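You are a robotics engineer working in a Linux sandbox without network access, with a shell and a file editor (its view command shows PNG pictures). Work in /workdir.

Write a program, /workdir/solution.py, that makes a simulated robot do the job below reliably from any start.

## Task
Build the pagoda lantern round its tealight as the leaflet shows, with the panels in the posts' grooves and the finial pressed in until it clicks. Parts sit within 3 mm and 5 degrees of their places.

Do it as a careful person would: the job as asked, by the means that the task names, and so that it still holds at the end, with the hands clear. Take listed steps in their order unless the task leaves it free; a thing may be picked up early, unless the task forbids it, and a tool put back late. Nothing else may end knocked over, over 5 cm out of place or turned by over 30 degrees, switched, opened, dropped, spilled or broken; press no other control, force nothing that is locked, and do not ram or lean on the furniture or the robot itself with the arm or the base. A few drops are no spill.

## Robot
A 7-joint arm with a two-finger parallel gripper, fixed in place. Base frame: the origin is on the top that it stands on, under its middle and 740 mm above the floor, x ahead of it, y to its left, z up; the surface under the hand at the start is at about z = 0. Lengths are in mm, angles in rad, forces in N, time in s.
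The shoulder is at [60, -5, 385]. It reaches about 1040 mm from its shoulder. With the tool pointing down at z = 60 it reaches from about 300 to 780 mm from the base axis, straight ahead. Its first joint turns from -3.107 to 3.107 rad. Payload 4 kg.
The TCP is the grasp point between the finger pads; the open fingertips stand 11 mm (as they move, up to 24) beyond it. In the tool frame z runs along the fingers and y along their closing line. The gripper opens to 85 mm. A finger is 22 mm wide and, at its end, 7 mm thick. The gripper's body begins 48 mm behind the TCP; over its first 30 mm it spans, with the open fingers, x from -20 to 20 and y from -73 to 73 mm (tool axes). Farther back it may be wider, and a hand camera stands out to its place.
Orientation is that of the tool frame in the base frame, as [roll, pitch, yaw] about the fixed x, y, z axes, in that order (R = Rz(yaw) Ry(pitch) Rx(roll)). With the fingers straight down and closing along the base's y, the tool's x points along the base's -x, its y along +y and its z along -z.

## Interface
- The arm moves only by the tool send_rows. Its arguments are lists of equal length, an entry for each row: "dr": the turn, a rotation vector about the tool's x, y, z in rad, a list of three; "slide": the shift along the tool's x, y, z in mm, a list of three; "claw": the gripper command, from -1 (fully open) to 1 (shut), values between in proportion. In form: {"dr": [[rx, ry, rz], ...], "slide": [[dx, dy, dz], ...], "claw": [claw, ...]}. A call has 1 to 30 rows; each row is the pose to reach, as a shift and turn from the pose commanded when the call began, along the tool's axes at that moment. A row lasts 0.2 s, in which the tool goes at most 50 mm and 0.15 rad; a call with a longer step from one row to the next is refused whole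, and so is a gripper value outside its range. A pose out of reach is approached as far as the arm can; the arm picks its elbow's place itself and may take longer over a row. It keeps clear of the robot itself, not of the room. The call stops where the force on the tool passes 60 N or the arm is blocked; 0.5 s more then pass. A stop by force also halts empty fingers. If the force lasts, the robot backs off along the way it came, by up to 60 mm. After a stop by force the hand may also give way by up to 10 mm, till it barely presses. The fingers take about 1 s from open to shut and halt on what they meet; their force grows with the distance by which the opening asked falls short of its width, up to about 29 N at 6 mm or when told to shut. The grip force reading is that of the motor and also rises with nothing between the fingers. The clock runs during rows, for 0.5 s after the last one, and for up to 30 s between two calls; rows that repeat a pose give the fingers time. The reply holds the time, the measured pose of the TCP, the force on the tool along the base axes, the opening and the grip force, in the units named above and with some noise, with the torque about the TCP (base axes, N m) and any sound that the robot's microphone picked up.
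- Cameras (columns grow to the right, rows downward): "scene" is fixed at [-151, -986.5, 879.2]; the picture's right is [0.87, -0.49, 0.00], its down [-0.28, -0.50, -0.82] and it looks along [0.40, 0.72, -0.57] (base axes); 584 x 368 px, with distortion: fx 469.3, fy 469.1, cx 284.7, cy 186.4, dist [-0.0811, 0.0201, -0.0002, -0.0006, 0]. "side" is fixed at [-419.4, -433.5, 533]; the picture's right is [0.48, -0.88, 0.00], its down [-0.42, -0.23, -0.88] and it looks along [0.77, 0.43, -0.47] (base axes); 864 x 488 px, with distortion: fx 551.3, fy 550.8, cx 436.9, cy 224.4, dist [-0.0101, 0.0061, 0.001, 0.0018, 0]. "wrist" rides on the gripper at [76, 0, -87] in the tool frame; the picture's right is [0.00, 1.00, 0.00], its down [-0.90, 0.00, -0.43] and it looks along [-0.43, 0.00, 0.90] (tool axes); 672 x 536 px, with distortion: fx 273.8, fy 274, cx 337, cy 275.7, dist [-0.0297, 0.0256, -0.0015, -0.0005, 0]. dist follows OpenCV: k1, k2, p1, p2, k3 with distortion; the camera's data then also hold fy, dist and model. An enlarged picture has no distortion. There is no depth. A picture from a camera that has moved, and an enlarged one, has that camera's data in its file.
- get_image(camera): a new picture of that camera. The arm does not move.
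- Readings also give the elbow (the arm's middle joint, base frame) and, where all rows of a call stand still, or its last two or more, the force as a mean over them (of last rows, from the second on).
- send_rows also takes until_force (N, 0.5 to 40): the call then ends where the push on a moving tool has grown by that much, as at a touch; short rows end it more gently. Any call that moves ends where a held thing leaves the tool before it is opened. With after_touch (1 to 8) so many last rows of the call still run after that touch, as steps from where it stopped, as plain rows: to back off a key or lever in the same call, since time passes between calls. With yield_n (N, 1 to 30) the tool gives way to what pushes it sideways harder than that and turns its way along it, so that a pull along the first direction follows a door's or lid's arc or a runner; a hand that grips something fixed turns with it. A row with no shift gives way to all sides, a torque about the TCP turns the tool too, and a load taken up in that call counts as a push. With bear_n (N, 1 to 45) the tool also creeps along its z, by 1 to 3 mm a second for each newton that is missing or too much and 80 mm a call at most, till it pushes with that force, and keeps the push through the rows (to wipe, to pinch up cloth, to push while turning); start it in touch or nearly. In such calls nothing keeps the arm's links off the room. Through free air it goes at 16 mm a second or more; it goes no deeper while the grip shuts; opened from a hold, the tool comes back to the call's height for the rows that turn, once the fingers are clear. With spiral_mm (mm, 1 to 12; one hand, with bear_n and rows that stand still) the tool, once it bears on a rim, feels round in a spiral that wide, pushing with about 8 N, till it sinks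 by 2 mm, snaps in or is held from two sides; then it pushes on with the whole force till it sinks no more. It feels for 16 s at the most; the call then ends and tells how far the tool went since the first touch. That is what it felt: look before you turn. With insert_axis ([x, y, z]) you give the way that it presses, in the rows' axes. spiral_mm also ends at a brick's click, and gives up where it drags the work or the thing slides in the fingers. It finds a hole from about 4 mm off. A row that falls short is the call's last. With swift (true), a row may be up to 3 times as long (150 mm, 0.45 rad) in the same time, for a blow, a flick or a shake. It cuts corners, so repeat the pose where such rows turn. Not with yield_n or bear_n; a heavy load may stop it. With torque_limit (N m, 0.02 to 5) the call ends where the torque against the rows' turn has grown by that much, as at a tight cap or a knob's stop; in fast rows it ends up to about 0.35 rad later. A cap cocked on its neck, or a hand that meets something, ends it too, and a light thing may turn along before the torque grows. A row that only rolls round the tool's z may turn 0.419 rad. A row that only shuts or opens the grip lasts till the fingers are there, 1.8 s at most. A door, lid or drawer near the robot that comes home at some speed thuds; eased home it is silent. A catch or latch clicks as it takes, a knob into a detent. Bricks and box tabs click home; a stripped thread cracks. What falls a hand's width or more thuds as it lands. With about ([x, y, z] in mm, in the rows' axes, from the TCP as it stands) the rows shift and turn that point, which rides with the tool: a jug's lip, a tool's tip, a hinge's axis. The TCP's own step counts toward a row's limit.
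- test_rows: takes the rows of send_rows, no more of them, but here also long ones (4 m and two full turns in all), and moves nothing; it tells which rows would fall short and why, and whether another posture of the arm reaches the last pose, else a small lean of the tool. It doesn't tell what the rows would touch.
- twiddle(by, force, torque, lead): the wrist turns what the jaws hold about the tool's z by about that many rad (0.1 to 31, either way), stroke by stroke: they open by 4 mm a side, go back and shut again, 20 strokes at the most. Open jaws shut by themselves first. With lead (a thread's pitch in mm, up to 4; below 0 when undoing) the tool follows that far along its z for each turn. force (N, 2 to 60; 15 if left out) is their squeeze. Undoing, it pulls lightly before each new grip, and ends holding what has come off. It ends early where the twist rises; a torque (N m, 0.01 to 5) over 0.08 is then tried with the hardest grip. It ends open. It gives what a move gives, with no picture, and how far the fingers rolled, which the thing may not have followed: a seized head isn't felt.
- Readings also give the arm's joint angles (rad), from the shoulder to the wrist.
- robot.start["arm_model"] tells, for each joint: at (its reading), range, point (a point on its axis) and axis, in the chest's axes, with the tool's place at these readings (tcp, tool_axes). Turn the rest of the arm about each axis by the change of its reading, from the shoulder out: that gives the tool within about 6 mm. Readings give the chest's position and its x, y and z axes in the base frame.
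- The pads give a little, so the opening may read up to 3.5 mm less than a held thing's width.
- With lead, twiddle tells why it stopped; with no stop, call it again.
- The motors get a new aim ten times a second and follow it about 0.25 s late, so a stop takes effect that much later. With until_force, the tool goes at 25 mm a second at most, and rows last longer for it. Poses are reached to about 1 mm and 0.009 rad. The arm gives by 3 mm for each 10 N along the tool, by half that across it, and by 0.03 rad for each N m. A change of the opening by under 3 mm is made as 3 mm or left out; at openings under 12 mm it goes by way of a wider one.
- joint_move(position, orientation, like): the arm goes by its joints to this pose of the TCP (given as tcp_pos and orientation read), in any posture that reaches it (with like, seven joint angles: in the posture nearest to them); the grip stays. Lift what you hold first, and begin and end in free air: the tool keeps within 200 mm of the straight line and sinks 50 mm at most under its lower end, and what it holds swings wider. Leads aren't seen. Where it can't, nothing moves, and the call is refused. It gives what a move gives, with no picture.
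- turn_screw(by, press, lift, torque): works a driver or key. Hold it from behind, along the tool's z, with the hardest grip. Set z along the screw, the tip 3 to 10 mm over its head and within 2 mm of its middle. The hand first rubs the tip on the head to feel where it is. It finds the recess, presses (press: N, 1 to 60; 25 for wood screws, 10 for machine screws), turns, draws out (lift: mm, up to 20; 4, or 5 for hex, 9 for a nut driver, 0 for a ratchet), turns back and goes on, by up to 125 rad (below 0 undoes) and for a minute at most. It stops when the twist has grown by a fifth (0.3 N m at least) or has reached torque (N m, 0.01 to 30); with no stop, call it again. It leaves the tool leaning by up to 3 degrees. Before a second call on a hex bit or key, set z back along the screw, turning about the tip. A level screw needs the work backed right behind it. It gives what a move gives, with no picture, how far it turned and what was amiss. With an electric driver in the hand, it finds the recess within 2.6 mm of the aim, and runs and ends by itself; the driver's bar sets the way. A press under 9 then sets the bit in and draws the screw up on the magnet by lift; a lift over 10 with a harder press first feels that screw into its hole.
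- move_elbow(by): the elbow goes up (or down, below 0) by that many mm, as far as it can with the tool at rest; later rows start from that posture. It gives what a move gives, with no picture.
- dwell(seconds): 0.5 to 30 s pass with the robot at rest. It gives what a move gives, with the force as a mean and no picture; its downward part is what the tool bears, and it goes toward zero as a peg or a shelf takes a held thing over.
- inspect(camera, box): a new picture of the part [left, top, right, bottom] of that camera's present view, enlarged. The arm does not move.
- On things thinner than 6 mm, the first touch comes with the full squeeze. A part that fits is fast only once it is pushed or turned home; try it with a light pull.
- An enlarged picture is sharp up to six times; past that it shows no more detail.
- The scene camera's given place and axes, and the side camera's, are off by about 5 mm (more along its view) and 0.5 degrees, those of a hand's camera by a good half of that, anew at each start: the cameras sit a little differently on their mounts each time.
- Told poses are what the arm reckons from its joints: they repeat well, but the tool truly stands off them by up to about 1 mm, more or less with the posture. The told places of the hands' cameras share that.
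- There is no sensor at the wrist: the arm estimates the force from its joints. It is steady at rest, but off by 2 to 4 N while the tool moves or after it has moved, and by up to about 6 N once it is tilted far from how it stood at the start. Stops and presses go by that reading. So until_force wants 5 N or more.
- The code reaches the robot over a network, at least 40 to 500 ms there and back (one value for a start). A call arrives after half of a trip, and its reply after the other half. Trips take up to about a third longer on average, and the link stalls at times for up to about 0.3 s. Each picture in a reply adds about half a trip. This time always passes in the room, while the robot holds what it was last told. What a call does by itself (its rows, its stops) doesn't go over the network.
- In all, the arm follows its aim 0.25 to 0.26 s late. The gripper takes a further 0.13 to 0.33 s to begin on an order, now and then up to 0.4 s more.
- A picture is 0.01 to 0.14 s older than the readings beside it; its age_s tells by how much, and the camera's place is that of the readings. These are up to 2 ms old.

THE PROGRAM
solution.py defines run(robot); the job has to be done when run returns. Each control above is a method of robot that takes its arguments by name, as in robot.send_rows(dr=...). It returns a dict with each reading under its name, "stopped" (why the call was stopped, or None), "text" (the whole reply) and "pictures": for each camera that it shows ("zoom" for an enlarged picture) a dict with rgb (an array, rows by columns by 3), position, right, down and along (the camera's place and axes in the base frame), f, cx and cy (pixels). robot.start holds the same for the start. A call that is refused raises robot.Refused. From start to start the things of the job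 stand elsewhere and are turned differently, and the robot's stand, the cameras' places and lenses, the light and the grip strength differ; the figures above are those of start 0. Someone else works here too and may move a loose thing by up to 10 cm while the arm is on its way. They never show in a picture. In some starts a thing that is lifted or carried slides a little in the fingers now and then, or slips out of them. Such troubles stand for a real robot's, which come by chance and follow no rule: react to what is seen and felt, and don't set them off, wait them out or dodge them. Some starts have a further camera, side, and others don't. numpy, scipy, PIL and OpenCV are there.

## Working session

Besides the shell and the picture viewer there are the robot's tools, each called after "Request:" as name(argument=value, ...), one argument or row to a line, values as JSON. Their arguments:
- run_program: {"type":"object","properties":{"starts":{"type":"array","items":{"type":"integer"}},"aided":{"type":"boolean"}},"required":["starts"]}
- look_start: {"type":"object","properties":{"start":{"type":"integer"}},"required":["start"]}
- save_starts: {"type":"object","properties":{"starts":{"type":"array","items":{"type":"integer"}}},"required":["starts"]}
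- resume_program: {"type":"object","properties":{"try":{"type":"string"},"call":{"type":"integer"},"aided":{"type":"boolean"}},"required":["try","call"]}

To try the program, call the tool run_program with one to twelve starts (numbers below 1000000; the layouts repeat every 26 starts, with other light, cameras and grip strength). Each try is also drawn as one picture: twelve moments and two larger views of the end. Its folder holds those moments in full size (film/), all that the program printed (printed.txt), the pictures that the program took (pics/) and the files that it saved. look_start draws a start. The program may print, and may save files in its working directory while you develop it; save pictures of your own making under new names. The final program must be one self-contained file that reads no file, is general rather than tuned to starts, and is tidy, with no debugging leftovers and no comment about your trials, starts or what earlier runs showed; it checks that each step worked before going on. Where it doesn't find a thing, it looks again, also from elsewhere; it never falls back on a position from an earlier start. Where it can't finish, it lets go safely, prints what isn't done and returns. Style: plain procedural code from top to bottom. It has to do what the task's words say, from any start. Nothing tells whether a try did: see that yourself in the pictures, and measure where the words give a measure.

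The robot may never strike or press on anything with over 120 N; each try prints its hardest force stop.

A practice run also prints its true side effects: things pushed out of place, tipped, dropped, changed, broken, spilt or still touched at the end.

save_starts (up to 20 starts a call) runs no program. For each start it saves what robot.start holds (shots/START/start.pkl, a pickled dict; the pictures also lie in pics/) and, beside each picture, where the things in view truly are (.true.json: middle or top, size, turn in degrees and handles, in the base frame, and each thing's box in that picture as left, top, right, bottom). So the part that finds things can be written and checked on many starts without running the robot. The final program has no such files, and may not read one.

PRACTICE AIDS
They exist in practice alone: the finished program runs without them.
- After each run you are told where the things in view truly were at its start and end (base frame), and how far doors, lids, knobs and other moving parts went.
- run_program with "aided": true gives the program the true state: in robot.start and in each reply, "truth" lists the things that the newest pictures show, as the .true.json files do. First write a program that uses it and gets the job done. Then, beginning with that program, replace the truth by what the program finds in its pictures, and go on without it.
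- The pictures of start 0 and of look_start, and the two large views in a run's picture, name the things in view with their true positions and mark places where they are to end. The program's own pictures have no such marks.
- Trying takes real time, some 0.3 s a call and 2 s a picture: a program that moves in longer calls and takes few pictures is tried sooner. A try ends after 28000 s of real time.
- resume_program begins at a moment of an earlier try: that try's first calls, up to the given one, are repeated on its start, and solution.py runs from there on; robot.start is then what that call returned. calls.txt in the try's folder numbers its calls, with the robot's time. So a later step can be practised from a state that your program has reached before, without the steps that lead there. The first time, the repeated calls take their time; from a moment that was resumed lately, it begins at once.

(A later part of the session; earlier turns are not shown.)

```bash
cd /workdir; cat dev/src/50_arm.py dev/src/55_spot.py
```

```text
# ---------------------------------------------------------------- the arm

SHOULDER, UPPER_ARM, FOREARM, HAND = np.array([60.0, 0.0, 385.0]), 421.0, 314.0, 309.5
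FLIP, FINGER_BALLS = np.diag([1.0, -1.0, -1.0]), 32


def posture(hands):
    """Joint angles in rad with the elbow up, the wrist's distance from the shoulder, and the elbow."""
    wrist = hands[:, :3, 3] - HAND * hands[:, :3, 2] - SHOULDER
    span = norm(wrist)
    d = np.clip(span, 150, UPPER_ARM + FOREARM - 1)
    q = np.zeros((len(hands), 7))
    q[:, 0] = np.arctan2(wrist[:, 1], wrist[:, 0])
    q[:, 3] = np.arccos((d * d - UPPER_ARM ** 2 - FOREARM ** 2) / (2 * UPPER_ARM * FOREARM))
    q[:, 1] = np.arccos(wrist[:, 2] / span) - np.arcsin(FOREARM * np.sin(q[:, 3]) / d)
    M = Rotation.from_euler('yz', np.c_[q[:, 1] + q[:, 3], q[:, 0]]).inv().as_matrix() @ hands[:, :3, :3]
    q[:, 4] = -np.arctan2(M[:, 1, 2], M[:, 0, 2])
    q[:, 5] = np.arccos(np.clip(M[:, 2, 2], -1, 1))
    q[:, 6] = -np.arctan2(-M[:, 2, 1], M[:, 2, 0])
    return q, span, SHOULDER + Rotation.from_euler('yz', q[:, [1, 0]]).apply(UPPER_ARM * Z)


def slack(hands):
    """How far these poses are from the arm's limits, in mm or about that; below 0 is out of reach."""
    q, span, _ = posture(hands)
    angles = np.min([2.0 - q[:, 5], q[:, 5] - 0.2, 2.9 - np.abs(q[:, 6]), 2.3 - np.abs(q[:, 4]), 2.4 - np.abs(q[:, 0])], axis=0)
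    return np.minimum(np.minimum(span - 255, 728 - span), 100 * angles)


def hand_balls(gap):
    """The hand as balls (x, y, z, radius) in the tool's frame; the fingers' ends come first."""
    tip, inner = fingertip(gap), gap / 2
    balls = [(x, s * (inner + 3.7), tip - z, 3.7) for s in (1, -1) for x in (-7.6, 0, 7.6) for z in (3.4, 13, 23, 33)]
    balls += [(x, s * (inner + 8), tip - z, 6) for s in (1, -1) for x in (-4, 4) for z in (14, 27)]
    for s in (1, -1):
        balls += [(x, s * (inner + y), tip - z, 11) for x in (-9, 9) for y, z in ((11, 46), (21, 50))]
        balls += [(0, s * min(inner + 28, 54), -52, 21), (0, s * 50, -78, 22), (62, s * 25, -150, 26)]
    balls += [(0, 0, -68, 21), (0, 0, -105, 43), (80, 0, -100, 23), (52, 0, -112, 20), (-42, 0, -110, 20)]
    return np.array(balls + [(0, 0, z, 48) for z in (-145, -190, -235, -275, -HAND)])


def part_balls(name, grip):
    """A held part as small balls along the edges of its hull, in the tool's frame."""
    points = []
    for box in hull(name):
        axes = [np.linspace(-half, half, 2 + int(half / 16)) for half in box[3:]]
        grid = np.stack(np.meshgrid(*axes), axis=-1).reshape(-1, 3)
        points.append(box[:3] + grid[(np.abs(grid) > box[3:] - 0.01).sum(axis=1) >= 2])
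    points = apply(grip, np.vstack(points))
    return np.c_[points, np.zeros(len(points))]


def clearance(hands, balls, skip=()):
    """The least room of the hand's balls and the forearm at each of these poses."""
    elbow = posture(hands)[2]
    wrist = hands[:, :3, 3] - HAND * hands[:, :3, 2]
    points = balls[:, :3] @ hands[:, :3, :3].transpose(0, 2, 1) + hands[:, None, :3, 3]
    along = (elbow - SHOULDER)[:, None] / UPPER_ARM
    nearest = SHOULDER + along * np.clip(((points - SHOULDER) * along).sum(axis=2), 0, UPPER_ARM)[..., None]
    own = (norm(points - nearest) - balls[:, 3] - 55).min(axis=1)
    forearm = wrist[:, None] + np.linspace(0.2, 1, 5)[:, None] * (elbow - wrist)[:, None]
    room = room_at(np.concatenate([points, forearm], axis=1), np.r_[balls[:, 3], np.full(5, 50.0)], skip)
    return np.minimum(room.min(axis=1), own)


def tool_axes(angles):
    """The tool's axes at these joint angles, which are told more finely than its orientation."""
    model, R = S['model'], Rotation.identity()
    for axis, now, then in zip(model['axis'], angles, model['at']):
        R = R * Rotation.from_rotvec(np.array(axis) * (now - then))
    return (R * Rotation.from_matrix(np.array(model['tool_axes']).T)).as_matrix()


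def steer():
    """Draw the reckoned aim of the arm toward the hand: a little within the joints' play, else wholly."""
    d = untwist(inv(S['aim']) @ S['hand'])
    gains = 0.25 + 0.75 * np.array([step_up(norm(d[:3]), 0.9, 1.6), step_up(norm(d[3:]), 0.007, 0.014)])
    S['aim'] = S['aim'] @ twist(d * np.repeat(gains, 3))


def note(reply, passed=None):
    """Take in the readings after a move through these poses. Gives the reason if it was stopped."""
    S['hand'] = pose(*reply['tcp_pos'])
    S['hand'][:3, :3] = tool_axes(reply['joint angles'])
    S['gap'], S['reply'] = reply['finger_gap'], reply
    if passed is None:
        S['aim'] = S['hand']
    elif reply['stopped']:
        passed = np.concatenate([line(a, b, 0.5, 0.01) for a, b in zip([S['aim']] + passed, passed)])
        S['aim'] = passed[norm(passed[:, :3, 3] - S['hand'][:3, 3]).argmin()]
    else:
        S['aim'] = passed[-1]
    steer()
    return reply['stopped']


def follow(hands, **options):
    """Move through poses that lie a row apart and come to rest. Gives the reason if the move was stopped."""
    hands = list(hands) + [hands[-1]] * 3
    while hands:
        hands[:1] = line(S['aim'], hands[0], 45, 0.14)
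        rows = np.array([untwist(inv(S['aim']) @ T) for T in hands[:30]])
        count = int(np.argmax(np.r_[norm(rows[:, 3:]) > 2.6, True]))
        reply = S['robot'].send_rows(dr=rows[:count, 3:].tolist(), slide=rows[:count, :3].tolist(),
                                     claw=[S['claw']] * count, **options)
        if note(reply, hands[:count]):
            return reply['stopped']
        hands = hands[count:]
    return None


def line(start, end, step=30.0, turn=0.12):
    d = untwist(inv(start) @ end)
    count = int(max(1, np.ceil(norm(d[:3]) / step), np.ceil(norm(d[3:]) / turn)))
    return np.array([start @ twist(d * (k + 1) / count) for k in range(count)])


def go(end, step=30.0, **options):
    return follow(line(S['aim'], end, step), **options)


def set_gap(gap):
    S['claw'] = float(np.clip(1 - gap / 42.5, -1, 1))
    follow([S['aim']])


def polar(T):
    """A pose as bearing and distance from the shoulder, height, two tilts and a spin."""
    bearing = heading(T[:3, 3] - SHOULDER)
    R = pose(yaw=-bearing)[:3, :3] @ T[:3, :3] @ FLIP
    axis = np.cross(Z, R[:, 2])
    swing = axis / (norm(axis) + 1e-12) * tilt(R)
    spin = heading(Rotation.from_rotvec(-swing, degrees=True).apply(R[:, 0]))
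    return np.array([bearing, norm(T[:2, 3] - SHOULDER[:2]), T[2, 3], swing[0], swing[1], spin])


def from_polar(c):
    zero = np.zeros(len(c))
    turn = Rotation.from_rotvec(c[:, :1] * Z, degrees=True)
    hands = np.tile(np.eye(4), (len(c), 1, 1))
    hands[:, :3, :3] = (turn * Rotation.from_rotvec(np.c_[c[:, 3:5], zero], degrees=True)
                        * Rotation.from_rotvec(c[:, 5:] * Z, degrees=True)).as_matrix() @ FLIP
    hands[:, :3, 3] = turn.apply(np.c_[c[:, 1], zero, c[:, 2]]) + SHOULDER * (1, 1, 0)
    return hands


def lifted(c, height, pull, keep):
    """That pose raised to the height, drawn in, with less tilt, and brought within reach."""
    c = np.r_[c[0], c[1] - pull, max(c[2], height), keep * c[3:5], c[5]]
    rise = c[2] + HAND * np.cos(np.radians(norm(c[3:5]))) - SHOULDER[2]
    c[1] = np.clip(c[1] + HAND * np.sin(np.radians(c[4])), 290, np.sqrt(705 ** 2 - rise ** 2)) - HAND * np.sin(np.radians(c[4]))
    return c


def path_through(stops):
    rows = [stops[0][None]]
    for a, b in zip(stops, stops[1:]):
        d = b - a
        shift = norm(np.r_[np.radians(d[0]) * max(a[1], b[1]), d[1:3]])
        turn = abs(d[0] + d[5]) + np.radians(max(norm(a[3:5]), norm(b[3:5]))) * abs(d[0]) + norm(d[3:5])
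        count = int(np.ceil(max(shift / 32, turn / 7, abs(d[0]) / 7, abs(d[5]) / 7)))
        rows.append(a + d * np.arange(1, count + 1)[:, None] / max(count, 1))
    return from_polar(np.vstack(rows))


def route(start, end, balls, skip=()):
    """A path of rows between two poses that keeps clear of everything, or None."""
    a, b = polar(start), polar(end)
    lowest = 150 + (balls[:, 2] + balls[:, 3]).max()
    options = [[a, b]] if norm(start[:3, 3] - end[:3, 3]) < 130 or min(a[2], b[2]) > lowest else []
    for pull, first in ((0, 0), (0, 70), (100, 0), (100, 70), (200, 0), (200, 130), (300, 30)):
        for height in np.arange(lowest, lowest + 190, 45):
            for keep in ((0, 1) if max(norm(a[3:5]), norm(b[3:5])) > 8 else (0,)):
                options.append([a, a + (0, 0, first, 0, 0, 0), lifted(a, max(height, a[2] + first), pull, keep),
                                lifted(b, max(height, b[2] + first), pull, keep), b + (0, 0, first, 0, 0, 0), b])
    best, best_score = None, -np.inf
    for stops in options:
        hands = path_through(stops)
        limits = slack(hands)
        if limits.min() < min(0, limits[0]) - 1 or np.abs(np.diff(posture(hands)[0], axis=0)).max(initial=0) > 1:
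            continue
        fine = np.concatenate([hands, hands[1:]])
        fine[len(hands):, :3, 3] = (hands[1:, :3, 3] + hands[:-1, :3, 3]) / 2
        room = clearance(fine, balls, skip)
        wanted = np.minimum(room[0] + 0.15 * norm(fine[:, :3, 3] - start[:3, 3]),
                            room[len(hands) - 1] + 0.15 * norm(fine[:, :3, 3] - end[:3, 3]))
        score = (room - np.minimum(wanted, 22)).min()
        if score > -3:
            return hands[1:]
        if score > best_score and room.min() > min(2, room[0] - 1):
            best, best_score = hands[1:], score
    return best


def load_balls():
    """The balls of the hand as it is now, with what it holds, and the things that they leave out."""
    held = S['held']
    if held is None:
        return hand_balls(max(S['gap'], 42.5 * (1 - S['claw']))), ()
    return np.vstack([hand_balls(S['gap']), part_balls(held['name'], S['grip'])]), (held,)


def travel(end):
    """Go to a pose by a clear route. False if there is none or the arm did not get there."""
    hands = route(S['hand'], end, *load_balls())
    if hands is None:
        return False
    return not follow(hands) and norm(S['hand'][:3, 3] - end[:3, 3]) < 10


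def straighten():
    """Bring the elbow back up over the hand, which stays where it is."""
    like = posture(S['hand'][None])[0][0]
    if abs(S['reply']['joint angles'][2]) > 0.35:
        try:
            note(S['robot'].joint_move(position=S['reply']['tcp_pos'], orientation=Rotation.from_matrix(S['hand'][:3, :3]).as_euler('xyz').tolist(), like=like.tolist()))
        except S['robot'].Refused:
            pass


def draw_in():
    """From where the hand stands at first, go up and inward and unwind the wrist."""
    here, wrist = polar(S['hand']), np.degrees(S['reply']['joint angles'][6])
    here[5] = wrist + wrap(here[5] - wrist)
    there = np.r_[here[0], min(here[1], 400), max(here[2], 380), 0, 0, np.clip(here[5], -110, 110)]
    follow(path_through([here, there])[1:])
    straighten()


# ---------------------------------------------------------------- finding parts in wide pictures
# How a part may rest: its pose, how far a turn changes its looks, and a level slice through it
# as its colour, its height, the half sizes of its outline and those of a hole in it.

RESTS = {
    'plinth': [(pose(), 90, 'pale', 24, (68, 68), (15, 15))],
    'tealight': [(pose(), 0, 'pale', 15, (17, 17), (0, 0))],
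    'post': [(pose(z=RACK_FLOOR), 0, 'navy', 105, (8, 8), (0, 0))],
    'panel': [(pose(z=RACK_FLOOR), 180, 'pale', 102, (39, 3), (0, 0))],
    'large roof': [(pose(), 90, 'blue', 14, (76, 76), (22, 22))],
    'upper storey': [(pose(), 90, 'pale', 48, (21, 21), (0, 0))],
    'small roof': [(pose(), 90, 'blue', 12, (50, 50), (10, 10))],
    'finial': [(pose(-20.6, 0, 16.3, pitch=105), 180, 'gold', 10, (17, 8), (0, 0))],
    'holder': [(pose(), 0, 'pit', 18, (3, 3), (0, 0))]}
SLICE = 2.5


def level_slice(pics, paint, z):
    """How much each place at that height shows the colour, as a mean over the pictures."""
    size = int(MAP_CELLS[1] * CELL / SLICE), int(MAP_CELLS[0] * CELL / SLICE)
    total, count = np.zeros(size[::-1], np.float32), np.zeros(size[::-1], np.float32)
    plane = np.array([[0, SLICE, MAP_CORNER[0]], [SLICE, 0, MAP_CORNER[1]], [0, 0, z], [0, 0, 1]])
    for pic in pics:
        lens = np.array([[pic['f'], 0, pic['centre'][0]], [0, pic['f'], pic['centre'][1]], [0, 0, 1]])
        to_pixels = lens @ (inv(eye(pic)) @ plane)[:3]
        ahead = np.add.outer(to_pixels[2, 1] * np.arange(size[1]), to_pixels[2, 0] * np.arange(size[0])) + to_pixels[2, 2] > 0
        mask = unmasked(pic)
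        both = cv2.warpPerspective(np.dstack([colour(pic, paint) * mask, mask]), to_pixels, size,
                                   flags=cv2.INTER_LINEAR | cv2.WARP_INVERSE_MAP)
        total += both[..., 0] * ahead
        count += both[..., 1] * ahead
    return np.where(count > 0.5, total / np.maximum(count, 0.5), 0.2).astype(np.float32)


def likeness(level, outer, hole, yaw):
    """By how much the colour within the outline passes that beside it and in its hole."""
    reach = int((norm(np.array(outer)) + 16) / SLICE)
    steps = np.arange(-reach, reach + 1) * SLICE
    local = np.stack(np.meshgrid(steps, steps, indexing='ij'), axis=-1) @ pose(yaw=yaw)[:2, :2]
    beyond = np.abs(local) - outer
    in_hole = (np.abs(local) < hole).all(axis=2)
    zones = [(beyond <= 0).all(axis=2) & ~in_hole] + [in_hole] * (hole[0] > 0)
    zones += [(beyond[..., 1 - i] <= 3) & (beyond[..., i] > 3) & (beyond[..., i] < 13) & (s * local[..., i] > 0)
              for i in (0, 1) for s in (1, -1)]
    means = np.array([cv2.filter2D(level, -1, (zone / zone.sum()).astype(np.float32)) for zone in zones])
    return means[0] - 0.6 * means[1:].max(axis=0) - 0.4 * means[1:].mean(axis=0)


def guesses(pics, name, count, near=None, radius=0.0, floor=0.0):
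    """The poses at which the pictures' colours look most like the part, as (score, pose)."""
    ground = grid_points(SLICE)
    allowed = (norm(ground - SHOULDER * (1, 1, 0)) < 880) & (np.kron(S['walls'], np.ones((4, 4))) > 0)
    if near is not None:
        allowed &= norm(ground[..., :2] - near[:2]) < radius
    for other in S['things']:
        if other is not S['held']:
            close = allowed & (norm(ground - other['pose'][:3, 3] * (1, 1, 0)) < 130)
            allowed[close] = box_distance(ground[close], other['pose'], hull(other['name']) + (0, 0, 0, 0, 0, 300)) > 4
    found = []
    for rest, period, paint, z, outer, hole in RESTS[name]:
        level = level_slice(pics, paint, floor + z)
        yaws = np.arange(0, max(period, 1), 7.5)
        scores = np.array([likeness(level, outer, hole, yaw) for yaw in yaws])
        best = np.where(allowed, scores.max(axis=0), 0)
        for _ in range(count):
            i, j = np.unravel_index(best.argmax(), best.shape)
            if best[i, j] > 0.12:
                found.append((float(best[i, j]), pose(*ground[i, j, :2], floor, yaws[scores[:, i, j].argmax()]) @ rest))
            best[norm(ground - ground[i, j]) < max(max(outer), 22)] = 0
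    return sorted(found, key=lambda guess: -guess[0])[:count]
```

```bash
cd /workdir; cat dev/src/60_find.py dev/src/89_log.py
```

```text
# ---------------------------------------------------------------- looking

FINEST = 6.0  # pixels to a millimetre


def snap(points=None):
    """A picture from the hand, enlarged to these points if any are given."""
    if points is not None:
        height, width = S['lens']['rgb'].shape[:2]
        view = dict(S['lens'], hand=S['hand'])
        uv = np.clip(project(view, points), 0, (width, height))
        least = max(0.2, view['f'] / norm(points.mean(axis=0) - eye(view)[:3, 3]) / FINEST)
        half = np.array([width, height]) * np.clip(((np.ptp(uv, axis=0) + 16) / (width, height)).max(), least, 1) / 2
        centre = np.clip((uv.min(axis=0) + uv.max(axis=0)) / 2, half, (width, height) - half)
        if half[0] < 0.45 * width:
            box = np.rint(np.r_[centre - half, centre + half]).astype(int).tolist()
            return picture(S['robot'].inspect(camera='wrist', box=box)['pictures']['zoom'], True)
    return picture(S['robot'].get_image(camera='wrist')['pictures']['wrist'], True)


def outline(name, T, margin=0.0):
    return apply(T, corners(hull(name) + (0, 0, 0, margin, margin, 0))).reshape(-1, 3)


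def aimed(point, distance, yaw, lean):
    """The pose of the hand at which its camera looks at the point from that distance."""
    T = hand_pose((0, 0, 0), yaw, lean)
    camera = T @ S['mount']
    return shifted(T, point - camera[:3, 3] - distance * camera[:3, 2])


def clear_ones(hands, least):
    hands = np.array(hands)
    hands = hands[slack(hands) > 0]
    return hands[clearance(hands, *load_balls()) > least] if len(hands) else hands


def first_clear(hands, least=15.0):
    """Go to the first of these poses that is in reach and clear. False if there is none."""
    return any(travel(T) for T in clear_ones(hands, least)[:4])


def look_down_on(point, distance, spin=0.0):
    """Bring the hand's camera over a point, or as nearly over it as the room allows."""
    bearing = heading(point - SHOULDER)
    views = [(abs(lean + 25) + 0.15 * more + 0.1 * abs(turn), aimed(point, distance + more, bearing + spin + turn, lean))
             for lean in (-25, -15, -35, -5, -45, 5, 15, -55, 25) for more in (0, 60, 120, 190) for turn in (0, 50, -50, 100, -100)]
    return first_clear([T for _, T in sorted(views, key=lambda view: view[0])], 18)


def slimmed(pic):
    """The picture without what was worked out from it."""
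    return {key: pic[key] for key in ('rgb', 'f', 'centre', 'told', 'hand', 'gap')}


def wide_picture():
    """A picture of all that the hand's camera sees, which also goes into the map."""
    pic = snap()
    S['wide'] = S['wide'][-15:] + [slimmed(pic)]
    map_walls([pic])
    carve([pic])
    return pic


def survey():
    """Wide pictures of the table from high above it."""
    pics, side = [], 1 if polar(S['hand'])[0] > 0 else -1
    stations = [(75, 320), (0, 320), (-75, 320), (-62, 540), (-20, 540), (20, 540), (62, 540)]
    for bearing, radius in stations:
        for _ in range(2):
            hands = from_polar(np.array([(side * bearing * share, radius - pull, 380, 0, -22, 0) for share in (1, 0.8, 0.6, 0.4)
                                         for pull in (0, -40, -80, 50, 100, 150) if 300 < radius - pull < 560]))
            hands = clear_ones(hands, 25)[:1]
            if not len(hands) or (pics and norm(hands[0, :3, 3] - S['hand'][:3, 3]) < 60) or not travel(hands[0]):
                break
            straighten()
            pics.append(wide_picture())
            log('survey', polar(S['hand']).round())
    return pics


def upright(T):
    """The level frame under that pose, turned like it."""
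    axis = T[:3, 1] if abs(T[2, 1]) < 0.7 else np.cross(Z, T[:3, 0])
    return pose(*T[:3, 3], heading(axis) - 90)


def middle(thing):
    points = outline(thing['name'], thing['pose'])
    return (points.min(axis=0) + points.max(axis=0)) / 2


def in_rack(thing):
    return thing['name'] in ('post', 'panel') and not thing.get('built') and tilt(thing['pose']) < 20


def rack_round(thing):
    return upright(thing['pose']), np.array([block(*((27, 27) if thing['name'] == 'post' else (56, 42)), -RACK_FLOOR, RACK_TOP - RACK_FLOOR)])


def in_the_way(thing, skip=()):
    """The other things, as they may hide this one."""
    if S['held'] is not None:
        S['held']['pose'] = S['hand'] @ S['grip']
    others = [(other['pose'], MODELS[other['name']]['solids']) for other in S['things']
              if not any(other is left for left in (thing, *skip)) and norm(other['pose'][:2, 3] - thing['pose'][:2, 3]) < 260]
    return others + ([rack_round(thing)] if in_rack(thing) and thing is not S['held'] else [])


def measure(thing, pic, shift, turn, turns=(0,), skip=()):
    """Fit a thing that rests on something level. Gives its pose and the share of its edges found."""
    name, frame = thing['name'], upright(thing['pose'])
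    frame[:2, 3] = middle(thing)[:2]
    rock = 0.6 if in_rack(thing) else 0.15
    spread = (shift, shift, 0.5, rock, rock, turn if MODELS[name]['turns'] or tilt(thing['pose']) > 20 else 0.01)
    fits = [fit([pic], name, frame @ pose(yaw=a) @ inv(frame) @ thing['pose'], frame @ pose(yaw=a), spread, in_the_way(thing, skip))
            for a in turns]
    return max(fits, key=lambda found: found[1])[:2]


def well_seen(thing):
    """Whether the hand's camera, where it is, has a steep and free view of the thing."""
    view, points = dict(S['lens'], hand=S['hand'], gap=S['gap']), outline(thing['name'], thing['pose'], 10)
    ray = eye(view)[:3, 3] - middle(thing)
    return norm(ray) < 480 and ray[2] > 0.85 * norm(ray) and in_sight(view, points).all()


def examine(name, T):
    """Check a guess in an enlarged picture. Gives the thing, or None if it is something else."""
    thing = dict(name=name, pose=T)
    if not well_seen(thing):
        if not look_down_on(middle(thing), 330):
            return None
        wide_picture()
    pic = snap(outline(name, T, 14))
    turns = {'post': (0, 30, 60), 'holder': (0, 22, 45, 67), 'finial': (0, 180)}.get(name, (0,))
    thing['pose'], share = measure(thing, pic, 4, 9, turns)
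    thing['pose'], share = measure(thing, pic, 1.2, 2.5)
    log('examine', name, desc(T)[[0, 1, 5]], '->', desc(thing['pose']), share)
    return thing if share > 0.55 else None


def find(name, count, pics, near=None, radius=0.0):
    """Look for that many more parts of a kind, going by these wide pictures. Gives how many are still missing."""
    for score, T in guesses(pics, name, count + 4, near, radius):
        thing = examine(name, T) if count else None
        if thing and all(norm(middle(thing) - middle(other)) > 14 for other in S['things']):
            S['things'].append(thing)
            S['racks'] += [rack_round(thing)] * in_rack(thing)
            count -= 1
    return count


def calibrate(plinth):
    """Find where the hand's camera truly sits, from pictures of the plinth taken from several sides."""
    top, views, taken = raised(plinth['pose'], PLINTH_TOP), [], []
    bearing = heading(top[:3, 3] - SHOULDER)
    for spin, lean in ((0, -25), (110, -25), (110, 10), (0, 15), (-110, 10), (-110, -25)):
        options = [(abs(more) + 0.3 * abs(turn) + 0.3 * distance, aimed(top[:3, 3], distance, bearing + spin + turn, lean + more))
                   for distance in (190, 230, 280, 340) for more in (0, 12, -12, 24, 36) for turn in (0, 30, -30, 60, -60)]
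        hands = [T for _, T in sorted(options, key=lambda option: option[0])
                 if all(norm(untwist(inv(T) @ earlier)[3:]) > 0.35 for earlier in taken)]
        if first_clear(hands, 18):
            taken.append(S['hand'])
            pic = snap(outline('plinth', plinth['pose'], 10))
            T = fit([pic], 'plinth', plinth['pose'], top, (5, 5, 4, 0.5, 0.5, 1.5), in_the_way(plinth))[0]
            T, share, information = fit([pic], 'plinth', T, T @ pose(z=PLINTH_TOP), (20, 20, 20, 5, 5, 5), in_the_way(plinth), False)
            log('calibration view', desc(T), share)
            if share < 0.4:
                return False
            noise = 0.2 * inv(information) + np.diag(np.r_[[0.2] * 3, np.radians([0.04] * 3)] ** 2)
            views.append((pic['hand'], inv(eye(pic)) @ T @ pose(z=PLINTH_TOP), np.linalg.cholesky(inv(noise)).T))
    if len(views) < 3:
        return False
    top = upright(top)
    top[2, 3] = PLINTH_TOP
    spread = np.r_[[3.0] * 3, np.radians([0.4] * 3), 50, 50, 0.6, np.radians([0.15, 0.15, 20])]

    def misfit(x):
        mount, there = S['told mount'] @ twist(x[:6]), top @ twist(x[6:])
        return np.concatenate([root @ untwist(inv(hand @ mount @ seen) @ there) for hand, seen, root in views] + [x / spread])

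    x = optimize.least_squares(misfit, np.zeros(12), x_scale=spread, loss='soft_l1', f_scale=2).x
    S['mount'], plinth['pose'] = S['told mount'] @ twist(x[:6]), top @ twist(x[6:]) @ pose(z=-PLINTH_TOP)
    log('mount', x[:3], np.degrees(x[3:6]), 'plinth', desc(plinth['pose']), 'misfit', np.abs(misfit(x)).max())
    return True


def loose(name):
    return [thing for thing in S['things'] if thing['name'] == name and not thing.get('built') and thing is not S['held']]


def built(name):
    return [thing for thing in S['things'] if thing['name'] == name and thing.get('built')]


def find_again(name, near):
    """Forget where the loose parts of a kind were and look for them anew, first round that point."""
    stale = loose(name)
    S['things'] = [thing for thing in S['things'] if not any(thing is other for other in stale)]
    missing = KIT[name] - len(built(name))
    set_gap(85)
    for spin in (0, 80, -80):
        if missing and near is not None and look_down_on(near, 380, spin):
            missing = find(name, missing, [wide_picture()], near, 330)
    if missing:
        find(name, missing, survey())
    return bool(loose(name))


def desc(T):
    return np.r_[T[:3, 3], Rotation.from_matrix(T[:3, :3]).as_euler('xyz', degrees=True)].round(2)


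def log(*a):
    import time
    np.set_printoptions(suppress=True, linewidth=200, precision=2)
    print('[%d %.0f %.0f]' % (getattr(S.get('robot'), 'calls', 0), S.get('reply', {}).get('clock', 0), time.process_time()),
          *[round(float(v), 2) if isinstance(v, (float, np.floating)) else v for v in a], file=open('log.txt', 'a'), flush=True)


KNOWN = ('stopped', 'text', 'clock', 'tcp_pos', 'orientation', 'wrist_force', 'ft_torque', 'finger_gap', 'grasp_force', 'joint angles', 'elbow',
         "joints allow a turn about the tool's z of", 'chest position', 'chest axes', 'truth', 'pictures', 'taken', 'mean force')


def true_of(thing):
    key = thing['name'].split()[-1] if 'roof' not in thing['name'] else thing['name']
    found = [t for t in S.get('truth', []) if key in t['name']]
    if not found:
        return None
    t = min(found, key=lambda t: norm(np.array(t['centre']) - middle(thing)))
    return t['centre'], t['yaw'], t['tilt'], t['foot_top_z']


class Counted:
    def __init__(self, robot, calls=0):
        self.robot, self.calls, self.start, self.Refused = robot, calls, robot.start, robot.Refused

    def __getattr__(self, name):
        def call(**k):
            r = getattr(self.robot, name)(**k)
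            self.calls += 1
            if r.get('truth'):
                S['truth'] = r['truth']
            extra = {key: v for key, v in r.items() if key not in KNOWN and not key.startswith('stopped in') and 'times; it' not in key}
            if (r.get('stopped') and 'as much as was asked' not in r['stopped']) or extra:
                log('REPLY', name, r.get('stopped'), extra)
            return r
        return call


def checkpoint(tag):
    import pickle
    slim = lambda p: {k: (v.astype(np.uint8) if k == 'rgb' else v) for k, v in p.items() if k in ('rgb', 'f', 'centre', 'told', 'hand', 'gap', 'wood')}
    state = {k: v for k, v in S.items() if k not in ('robot', 'distance', 'wide', 'fixed', 'lens', 'filled', 'reply')}
    state.update(filled=np.packbits(S['filled']), lens=slim(S['lens']), calls=S['robot'].calls, reply={k: v for k, v in S['reply'].items() if k != 'pictures'})
    import gzip
    pickle.dump(state, gzip.open('state_%s_%d.pkl.gz' % (tag, S['robot'].calls), 'wb', 1))


def restore(path):
    import pickle, gzip
    S.clear()
    S.update(pickle.load(gzip.open(path, 'rb')))
    S['filled'] = np.unpackbits(S['filled'])[:np.prod(MAP_CELLS)].reshape(MAP_CELLS).astype(bool)
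    S['lens']['rgb'] = S['lens']['rgb'].astype(np.float32)
    S['wide'], S['fixed'] = [], []
    carve([])


def report():
    import resource
    log('END rss', resource.getrusage(resource.RUSAGE_SELF).ru_maxrss // 1000)
```

```bash
cd /workdir; cat dev/src/70_handle.py
```

```text
# ---------------------------------------------------------------- taking parts
# Where a part is pinched: the height of a point on its axis, its width there, and how far below
# that point the fingertips may go when it stands.

PINCH = {'tealight': (13, 38, 5.5), 'post': (103, 16, 30), 'panel': (86, 3, 30), 'large roof': (49, 54, 7.5),
         'upper storey': (38, 42, 20), 'small roof': (40, 24, 7), 'finial': (FINIAL_BALL, 21.6, 10)}
LEANS = (0, 8, -8, 16, -16, 24, -24, 32, -32, 40, -40, 46, -46, 52, -52, 58, -58)
PAD_POINTS = [(0, inward) for inward in np.arange(11, 4, -0.5)] + [(across, 4.5) for across in range(1, 9)]
SPARE = 10.0


def variants(name):
    """The turns that leave a part looking the same."""
    turns = MODELS[name]['turns'] or 16
    return [pose(yaw=360.0 * k / turns) for k in range(turns)]


def backed(hands, distance):
    return hands @ pose(z=-distance)


def grasps(thing):
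    """The poses of the hand at which it could pinch the thing, and their leans."""
    height, width, room = PINCH[thing['name']]
    point = apply(thing['pose'], height * Z)
    room = room if tilt(thing['pose']) < 30 else point[2] - 1.5
    hands, leans = [], []
    for variant in variants(thing['name']):
        axis = (thing['pose'] @ variant)[:3, 1]
        for lean in LEANS * bool(abs(axis[2]) < 0.15):
            sin, cos = np.sin(np.radians(abs(lean))), np.cos(np.radians(lean))
            for across, inward in PAD_POINTS:
                excess = max((11 - across) * sin + inward * cos - room, 0)
                if not excess:
                    break
            hands.append(hand_pose(point + excess * Z, heading(axis) + 90, lean)
                         @ pose(-across * np.sign(lean), 0, inward - fingertip(width)))
            leans.append(lean)
    return np.array(hands).reshape(-1, 4, 4), np.array(leans)


def trouble(hands, width, rise, skip):
    """How awkward it is to work at each of these poses and to leave it; infinite where it can't be done."""
    cost = np.full(len(hands), np.inf)
    stages = [hands, backed(hands, 25), backed(hands, 50), pose(z=rise) @ hands]
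    reach = np.min([slack(stage) for stage in stages], axis=0)
    good, balls = reach > 0, hand_balls(width + SPARE)
    if good.any():
        tips = np.vstack([balls[:FINGER_BALLS], hand_balls(width)[:FINGER_BALLS]])
        fingers = np.min([clearance(stage[good], tips, skip) for stage in stages], axis=0)
        body = np.min([clearance(stage[good], balls[FINGER_BALLS:], skip) for stage in stages], axis=0)
        spin = np.degrees(np.abs(posture(hands[good])[0][:, 6]))
        cost[good] = np.where((fingers > 0.3) & (body > 2), 0.4 * np.maximum(30 - reach[good], 0) + 0.02 * spin
                              + np.maximum(16 - body, 0) + np.maximum(6 - fingers, 0), np.inf)
    return cost


def plan(thing, goals, rise):
    """The best way to bring a thing to one of the goals: the cost, the pose of the hand that takes
    it, and the goal's number. None if there is no way."""
    name, width = thing['name'], PINCH[thing['name']][1]
    picks, leans = grasps(thing)
    if not len(picks):
        return None
    cost = trouble(picks, width, 30, (thing,)) + 0.3 * np.abs(leans)
    for failed in thing.get('failed', ()):
        cost += 25 * (norm((picks[:, :3, :3] - failed[:3, :3]).reshape(-1, 9)) < 0.45)
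    picks, cost = picks[cost < np.inf], cost[cost < np.inf]
    if not len(picks):
        log('plan', name, 'no grasp')
        return None
    places = (np.array(goals)[None] @ (inv(thing['pose']) @ picks)[:, None]).reshape(-1, 4, 4)
    slant = np.degrees(np.arccos(np.clip(-places[:, 2, 2], -1, 1)))
    cost = np.repeat(cost, len(goals)) + trouble(places, width, rise, (thing,)) + 0.3 * slant + 0.3 * np.maximum(slant - 60, 0)
    best = int(cost.argmin())
    log('plan', name, 'cost', cost[best], 'pick', polar(picks[best // len(goals)]).round(), 'place', polar(places[best]).round())
    return (cost[best], picks[best // len(goals)], best % len(goals)) if cost[best] < np.inf else None


def squared(name, grip):
    """The pose in the hand that a part takes when the pads shut on it."""
    point = apply(grip, PINCH[name][0] * Z)
    axes = [(grip @ variant)[:3, 1] for variant in variants(name)]
    axis = max(axes, key=lambda a: a[1])
    return pose(point[0], 0, point[2]) @ twist(np.r_[0, 0, 0, np.cross(axis, Y)]) @ pose(*-point) @ grip


def holding():
    """Whether the part is still between the fingers. One that is not is let out of the reckoning."""
    thing = S['held']
    if thing is not None and S['gap'] < max(PINCH[thing['name']][1] - 6, 1.2):
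        log('LOST', thing['name'], desc(S['hand']), 'true', true_of(thing))
        thing['pose'], S['held'] = S['hand'] @ S['grip'], None
    return S['held'] is not None


def lift():
    """Raise the held part straight up till it is clear of what it stood in."""
    thing = S['held']
    rises = np.array([16, 30, 45, 115])
    hands = np.array([raised(S['aim'], rise) for rise in rises])
    free = clearance(hands, part_balls(thing['name'], S['grip']), (thing,)) > 7
    rise = rises[free.argmax()] if free.any() else 30
    follow(np.concatenate([line(S['aim'], raised(S['aim'], min(rise, 24)), 4), line(raised(S['aim'], min(rise, 24)), raised(S['aim'], rise), 8)]))


def take(thing, pick):
    """Pinch a thing and lift it. Gives 'held', 'gone' if it is not where it was, or 'failed'."""
    name = thing['name']
    width, offset = PINCH[name][1], inv(thing['pose']) @ pick
    top = outline(name, thing['pose'])[:, 2].max()
    lowest = apply(pick, [(x, 0, fingertip(width + SPARE)) for x in (-11, 11)])[:, 2].min()
    back = min((top + 10 - lowest) / -pick[2, 2], 50)
    thing.setdefault('failed', []).append(pick)
    set_gap(width + SPARE)
    if not travel(backed(pick, back)):
        log('NO ROUTE to pick', polar(S['hand']).round())
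        return 'failed'
    T, share = measure(thing, snap(outline(name, thing['pose'], 8)), 2, 3)
    log('take', name, desc(T), 'moved', untwist(inv(thing['pose']) @ T)[:3], share, 'true', true_of(thing))
    if share < 0.45:
        return 'gone'
    thing['pose'] = T
    pick = T @ offset
    go(backed(pick, back))
    stopped = follow(np.concatenate([line(S['aim'], backed(pick, 5), 5), line(backed(pick, 5), pick, 1.7)]), until_force=8)
    if not stopped:
        set_gap(0)
        log('gap', S['gap'], S['reply']['grasp_force'], untwist(inv(pick) @ S['hand'])[:3])
        if abs(S['gap'] - width + 0.5) < 2:
            S['held'], S['grip'], thing['failed'] = thing, squared(name, inv(S['hand']) @ T), []
            lift()
            return 'held' if holding() else 'gone'
    log('TAKE FAILED', stopped, untwist(inv(pick) @ S['hand'])[:3])
    set_gap(width + SPARE)
    go(backed(pick, back), 10)
    return 'failed'


# ---------------------------------------------------------------- putting parts in place

DITHER = [(0, 0), (0, 0), (0.7, 0), (-0.7, 0), (0, 0.7), (0, -0.7), (1.5, 0), (-1.5, 0)]


def see_held(pic):
    """Measure how the held part sits in the fingers. Gives the share of its edges that were found."""
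    thing = S['held']
    name, expected = thing['name'], S['hand'] @ S['grip']
    frame = pose(*apply(expected, PINCH[name][0] * Z), heading(S['hand'][:3, 1]) - 90)
    squeezed = S['hand'] @ np.diag([1, min(S['gap'] / PINCH[name][1], 1), 1, 1]) @ S['grip']
    fits = []
    for spread in ((0.6, 0.3, 3, 0.3, 1.5, 0.4), (3, 0.5, 8, 0.5, 7, 1)):
        if not fits or fits[0][1] < 0.65:
            fits.append(fit([pic], name, squeezed, frame, spread, in_the_way(thing)))
    T, share, _ = max(fits, key=lambda found: found[1])
    T = T @ inv(squeezed) @ expected
    d = untwist(inv(frame) @ T @ inv(expected) @ frame)
    log('held', name, d[:3], np.degrees(d[3:]), share)
    if share > 0.45:
        S['grip'], thing['pose'] = inv(S['hand']) @ T, T
    return share


def move_lantern(base, T):
    """Take it that this part of the lantern stands at T, and the rest of the lantern with it."""
    change = T @ inv(base['pose'])
    for thing in S['things']:
        if thing.get('built'):
            thing['pose'] = change @ thing['pose']


def see_base(pic, base):
    """Measure the part of the lantern that takes the next one. False if it is not where it was."""
    T, share = measure(base, pic, 1.5, 1.0)
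    log('base', base['name'], desc(T), untwist(inv(base['pose']) @ T)[:3], share)
    if share > 0.45:
        move_lantern(base, T)
    return share > 0.45


def find_lantern():
    """Look for the lantern from above, as it may have been moved."""
    top = (built('large roof') or built('plinth'))[0]
    standing = [thing for thing in S['things'] if thing.get('built')]
    for spin in (0, 80, -80):
        if look_down_on(middle(top), 330, spin):
            pic = snap()
            everything, S['things'] = S['things'], [thing for thing in S['things'] if not thing.get('built')]
            poses = [T for _, T in guesses([pic], top['name'], 3, middle(top), 160, top['pose'][2, 3])]
            S['things'] = everything
            for T in [top['pose']] + poses:
                T = min((T @ variant for variant in variants(top['name'])), key=lambda V: norm(untwist(inv(top['pose']) @ V)[3:]))
                T, share = measure(dict(name=top['name'], pose=T), snap(outline(top['name'], T, 14)), 4, 6, (0,), standing)
                log('lantern', desc(T), share)
                if share > 0.55:
                    move_lantern(top, T)
                    return True
    return False


def see_posts(pic):
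    for post in built('post'):
        T, share, _ = fit([pic], 'post', post['pose'], post['pose'] @ pose(z=16), (0.3, 0.3, 0.15, 0.5, 0.5, 1.5), in_the_way(post))
        log('  post top', apply(inv(built('plinth')[0]['pose']) @ T, POST_LENGTH * Z), share)
        if share > 0.6:
            post['pose'] = T


def entry_pose(name, seat):
    """Where a part must be as it enters. The posts' heads lead the panels and the large roof."""
    if name not in ('panel', 'large roof'):
        return seat
    heads = np.array([apply(inv(seat) @ post['pose'], POST_LENGTH * Z)[:2] for post in built('post')])
    if name == 'panel':
        heads = heads[np.abs(heads[:, 1]) < 20]
    due = np.sign(heads) * SOCKET_AT * (1, name != 'panel')
    yaw = (due[:, 0] * heads[:, 1] - due[:, 1] * heads[:, 0]).sum() / (due ** 2).sum()
    return seat @ pose(*heads.mean(axis=0), 0, np.degrees(yaw))


def lower(entry, seat, depth):
    """Line the held part up over its place and lower it till it touches. Gives the height of its
    foot over the seat."""
    out = inv(S['grip'])
    go(raised(entry, depth + 12) @ out, 15)
    follow([raised(entry, depth + height) @ out for height in (9, 7, 5.5, 4.5)], until_force=7)
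    e = untwist(inv(entry) @ S['hand'] @ S['grip'])
    log('  lined up', e[:2], np.degrees(e[3:]))
    heights = np.r_[np.arange(depth + 3.5, depth - 3, -0.8), np.arange(depth - 3, 3, -4.8), np.arange(min(3, depth - 3), -4, -1)]
    way = untwist(inv(entry) @ seat)
    hands = np.array([raised(entry @ twist(way * np.clip(1 - h / depth, 0, 1)), h) @ out for h in heights])
    for force in (6, 12):
        stopped = follow(hands[hands[:, 2, 3] < S['aim'][2, 3]], until_force=force)
        e = untwist(inv(seat) @ S['hand'] @ S['grip'])
        log('  lowered', e[:3], np.degrees(e[3:]), bool(stopped), S['reply']['wrist_force'])
        if not 2 < e[2] < depth - 3 or not holding():
            break
    return e[2]


def let_go():
    thing = S['held']
    thing['pose'], S['held'] = S['hand'] @ S['grip'], None
    set_gap(PINCH[thing['name']][1] + SPARE)
    go(backed(S['aim'], 36), 6)


def seated(thing, seat):
    """Look whether the part that was let go sits in its place: True, False, or None if it is not seen there."""
    name = thing['name']
    for again in (False, True):
        if again and not look_down_on(apply(seat, PINCH[name][0] * Z), 220):
            break
        pic, frame = snap(outline(name, seat, 8)), seat @ pose(z=PINCH[name][0] / 2)
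        for spread in ((0.8, 0.8, 1, 0.8, 0.8, 1), (3, 3, 5, 6, 6, 4)):
            T, share, _ = fit([pic], name, seat, frame, spread, in_the_way(thing))
            off = inv(seat) @ T
            log('placed', name, desc(off), share, 'true', true_of(dict(thing, pose=T)))
            if share > 0.55:
                thing['pose'] = T
                return bool(norm(off[:2, 3]) < 2.8 and off[2, 3] < (7 if name == 'finial' else 2.8)
                            and tilt(off) < {'post': 4.5, 'finial': 12}.get(name, 2.5))
    return None


def put(base, local, depth, back, up):
    """Put the held part on its base at that pose in the base's frame; it goes in by depth.
    Gives 'placed', 'gone' if the part is lost, or 'failed'."""
    thing = S['held']
    name = thing['name']
    for dither in DITHER:
        over = raised(base['pose'] @ local, depth + up) @ inv(S['grip'])
        away = np.cross(over[:3, 1], Z)
        there = any(travel(shifted(over, share * back * away)) for share in (1, 0.5, 0) if holding())
        if not holding():
            return 'gone'
        if not there:
            log('NO ROUTE to place', polar(S['hand']).round())
            return 'failed'
        thing['pose'] = S['hand'] @ S['grip']
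        pic = snap(np.vstack([outline(name, thing['pose'], 3), outline(base['name'], base['pose'], 3)]))
        see_held(pic)
        if not see_base(pic, base):
            before = base['pose']
            if not find_lantern():
                return 'failed' if holding() else 'gone'
            if norm(before[:3, 3] - base['pose'][:3, 3]) > 3 or not travel(over):
                continue
        if name in ('panel', 'large roof'):
            see_posts(pic)
        seat = base['pose'] @ local
        entry = shifted(entry_pose(name, seat), dither[0] * away + dither[1] * over[:3, 1])
        height = lower(entry, seat, depth)
        if not holding():
            break
        if height < depth - 2.5:
            let_go()
            break
        log('MISSED', name, height)
        go(raised(S['aim'], 10), 3)
    else:
        return 'failed'
    return {True: 'placed', False: 'failed', None: 'gone'}[seated(thing, seat)]


def clicked():
    return 'click' in S['reply']['text'].lower()


def press_home(finial):
    """Press the finial's tip down with a shut fingertip till it clicks."""
    set_gap(0)
    for _ in range(3):
        tip = apply(finial['pose'], 48 * Z)
        bearing = heading(tip - SHOULDER)
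        hands = [hand_pose(tip, bearing + spin, lean) @ pose(0, 3.5, -fingertip(0))
                 for lean in (0, 8, -8, 16, -16) for spin in (0, 45, -45, 90, -90, 135, -135)]
        if not first_clear([raised(T, 22) for T in hands], 8):
            return False
        over = inv(finial['pose']) @ raised(S['aim'], -22)
        T, share, _ = fit([snap(outline('finial', finial['pose'], 12))], 'finial', finial['pose'], finial['pose'],
                          (0.8, 0.8, 1, 1.5, 1.5, 0.01), in_the_way(finial))
        log('finial', desc(T), share)
        touch = shifted(finial['pose'] @ over, (apply(T, 48 * Z) - tip) * (share > 0.5))
        go(raised(touch, 6), 5)
        go(raised(touch, -8), 1, until_force=6)
        log('touch', S['hand'][:3, 3] - touch[:3, 3], S['reply']['wrist_force'])
        heard, start = clicked(), S['aim']
        for depth in np.arange(3, 22, 2.5):
            if heard or S['reply']['wrist_force'][2] > 50:
                break
            go(raised(start, -depth), 1)
            heard = clicked()
            log('press', depth, S['hand'][:3, 3] - touch[:3, 3], S['reply']['wrist_force'], heard)
        go(raised(touch, 22), 4)
        if heard:
            return True
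    return False
```

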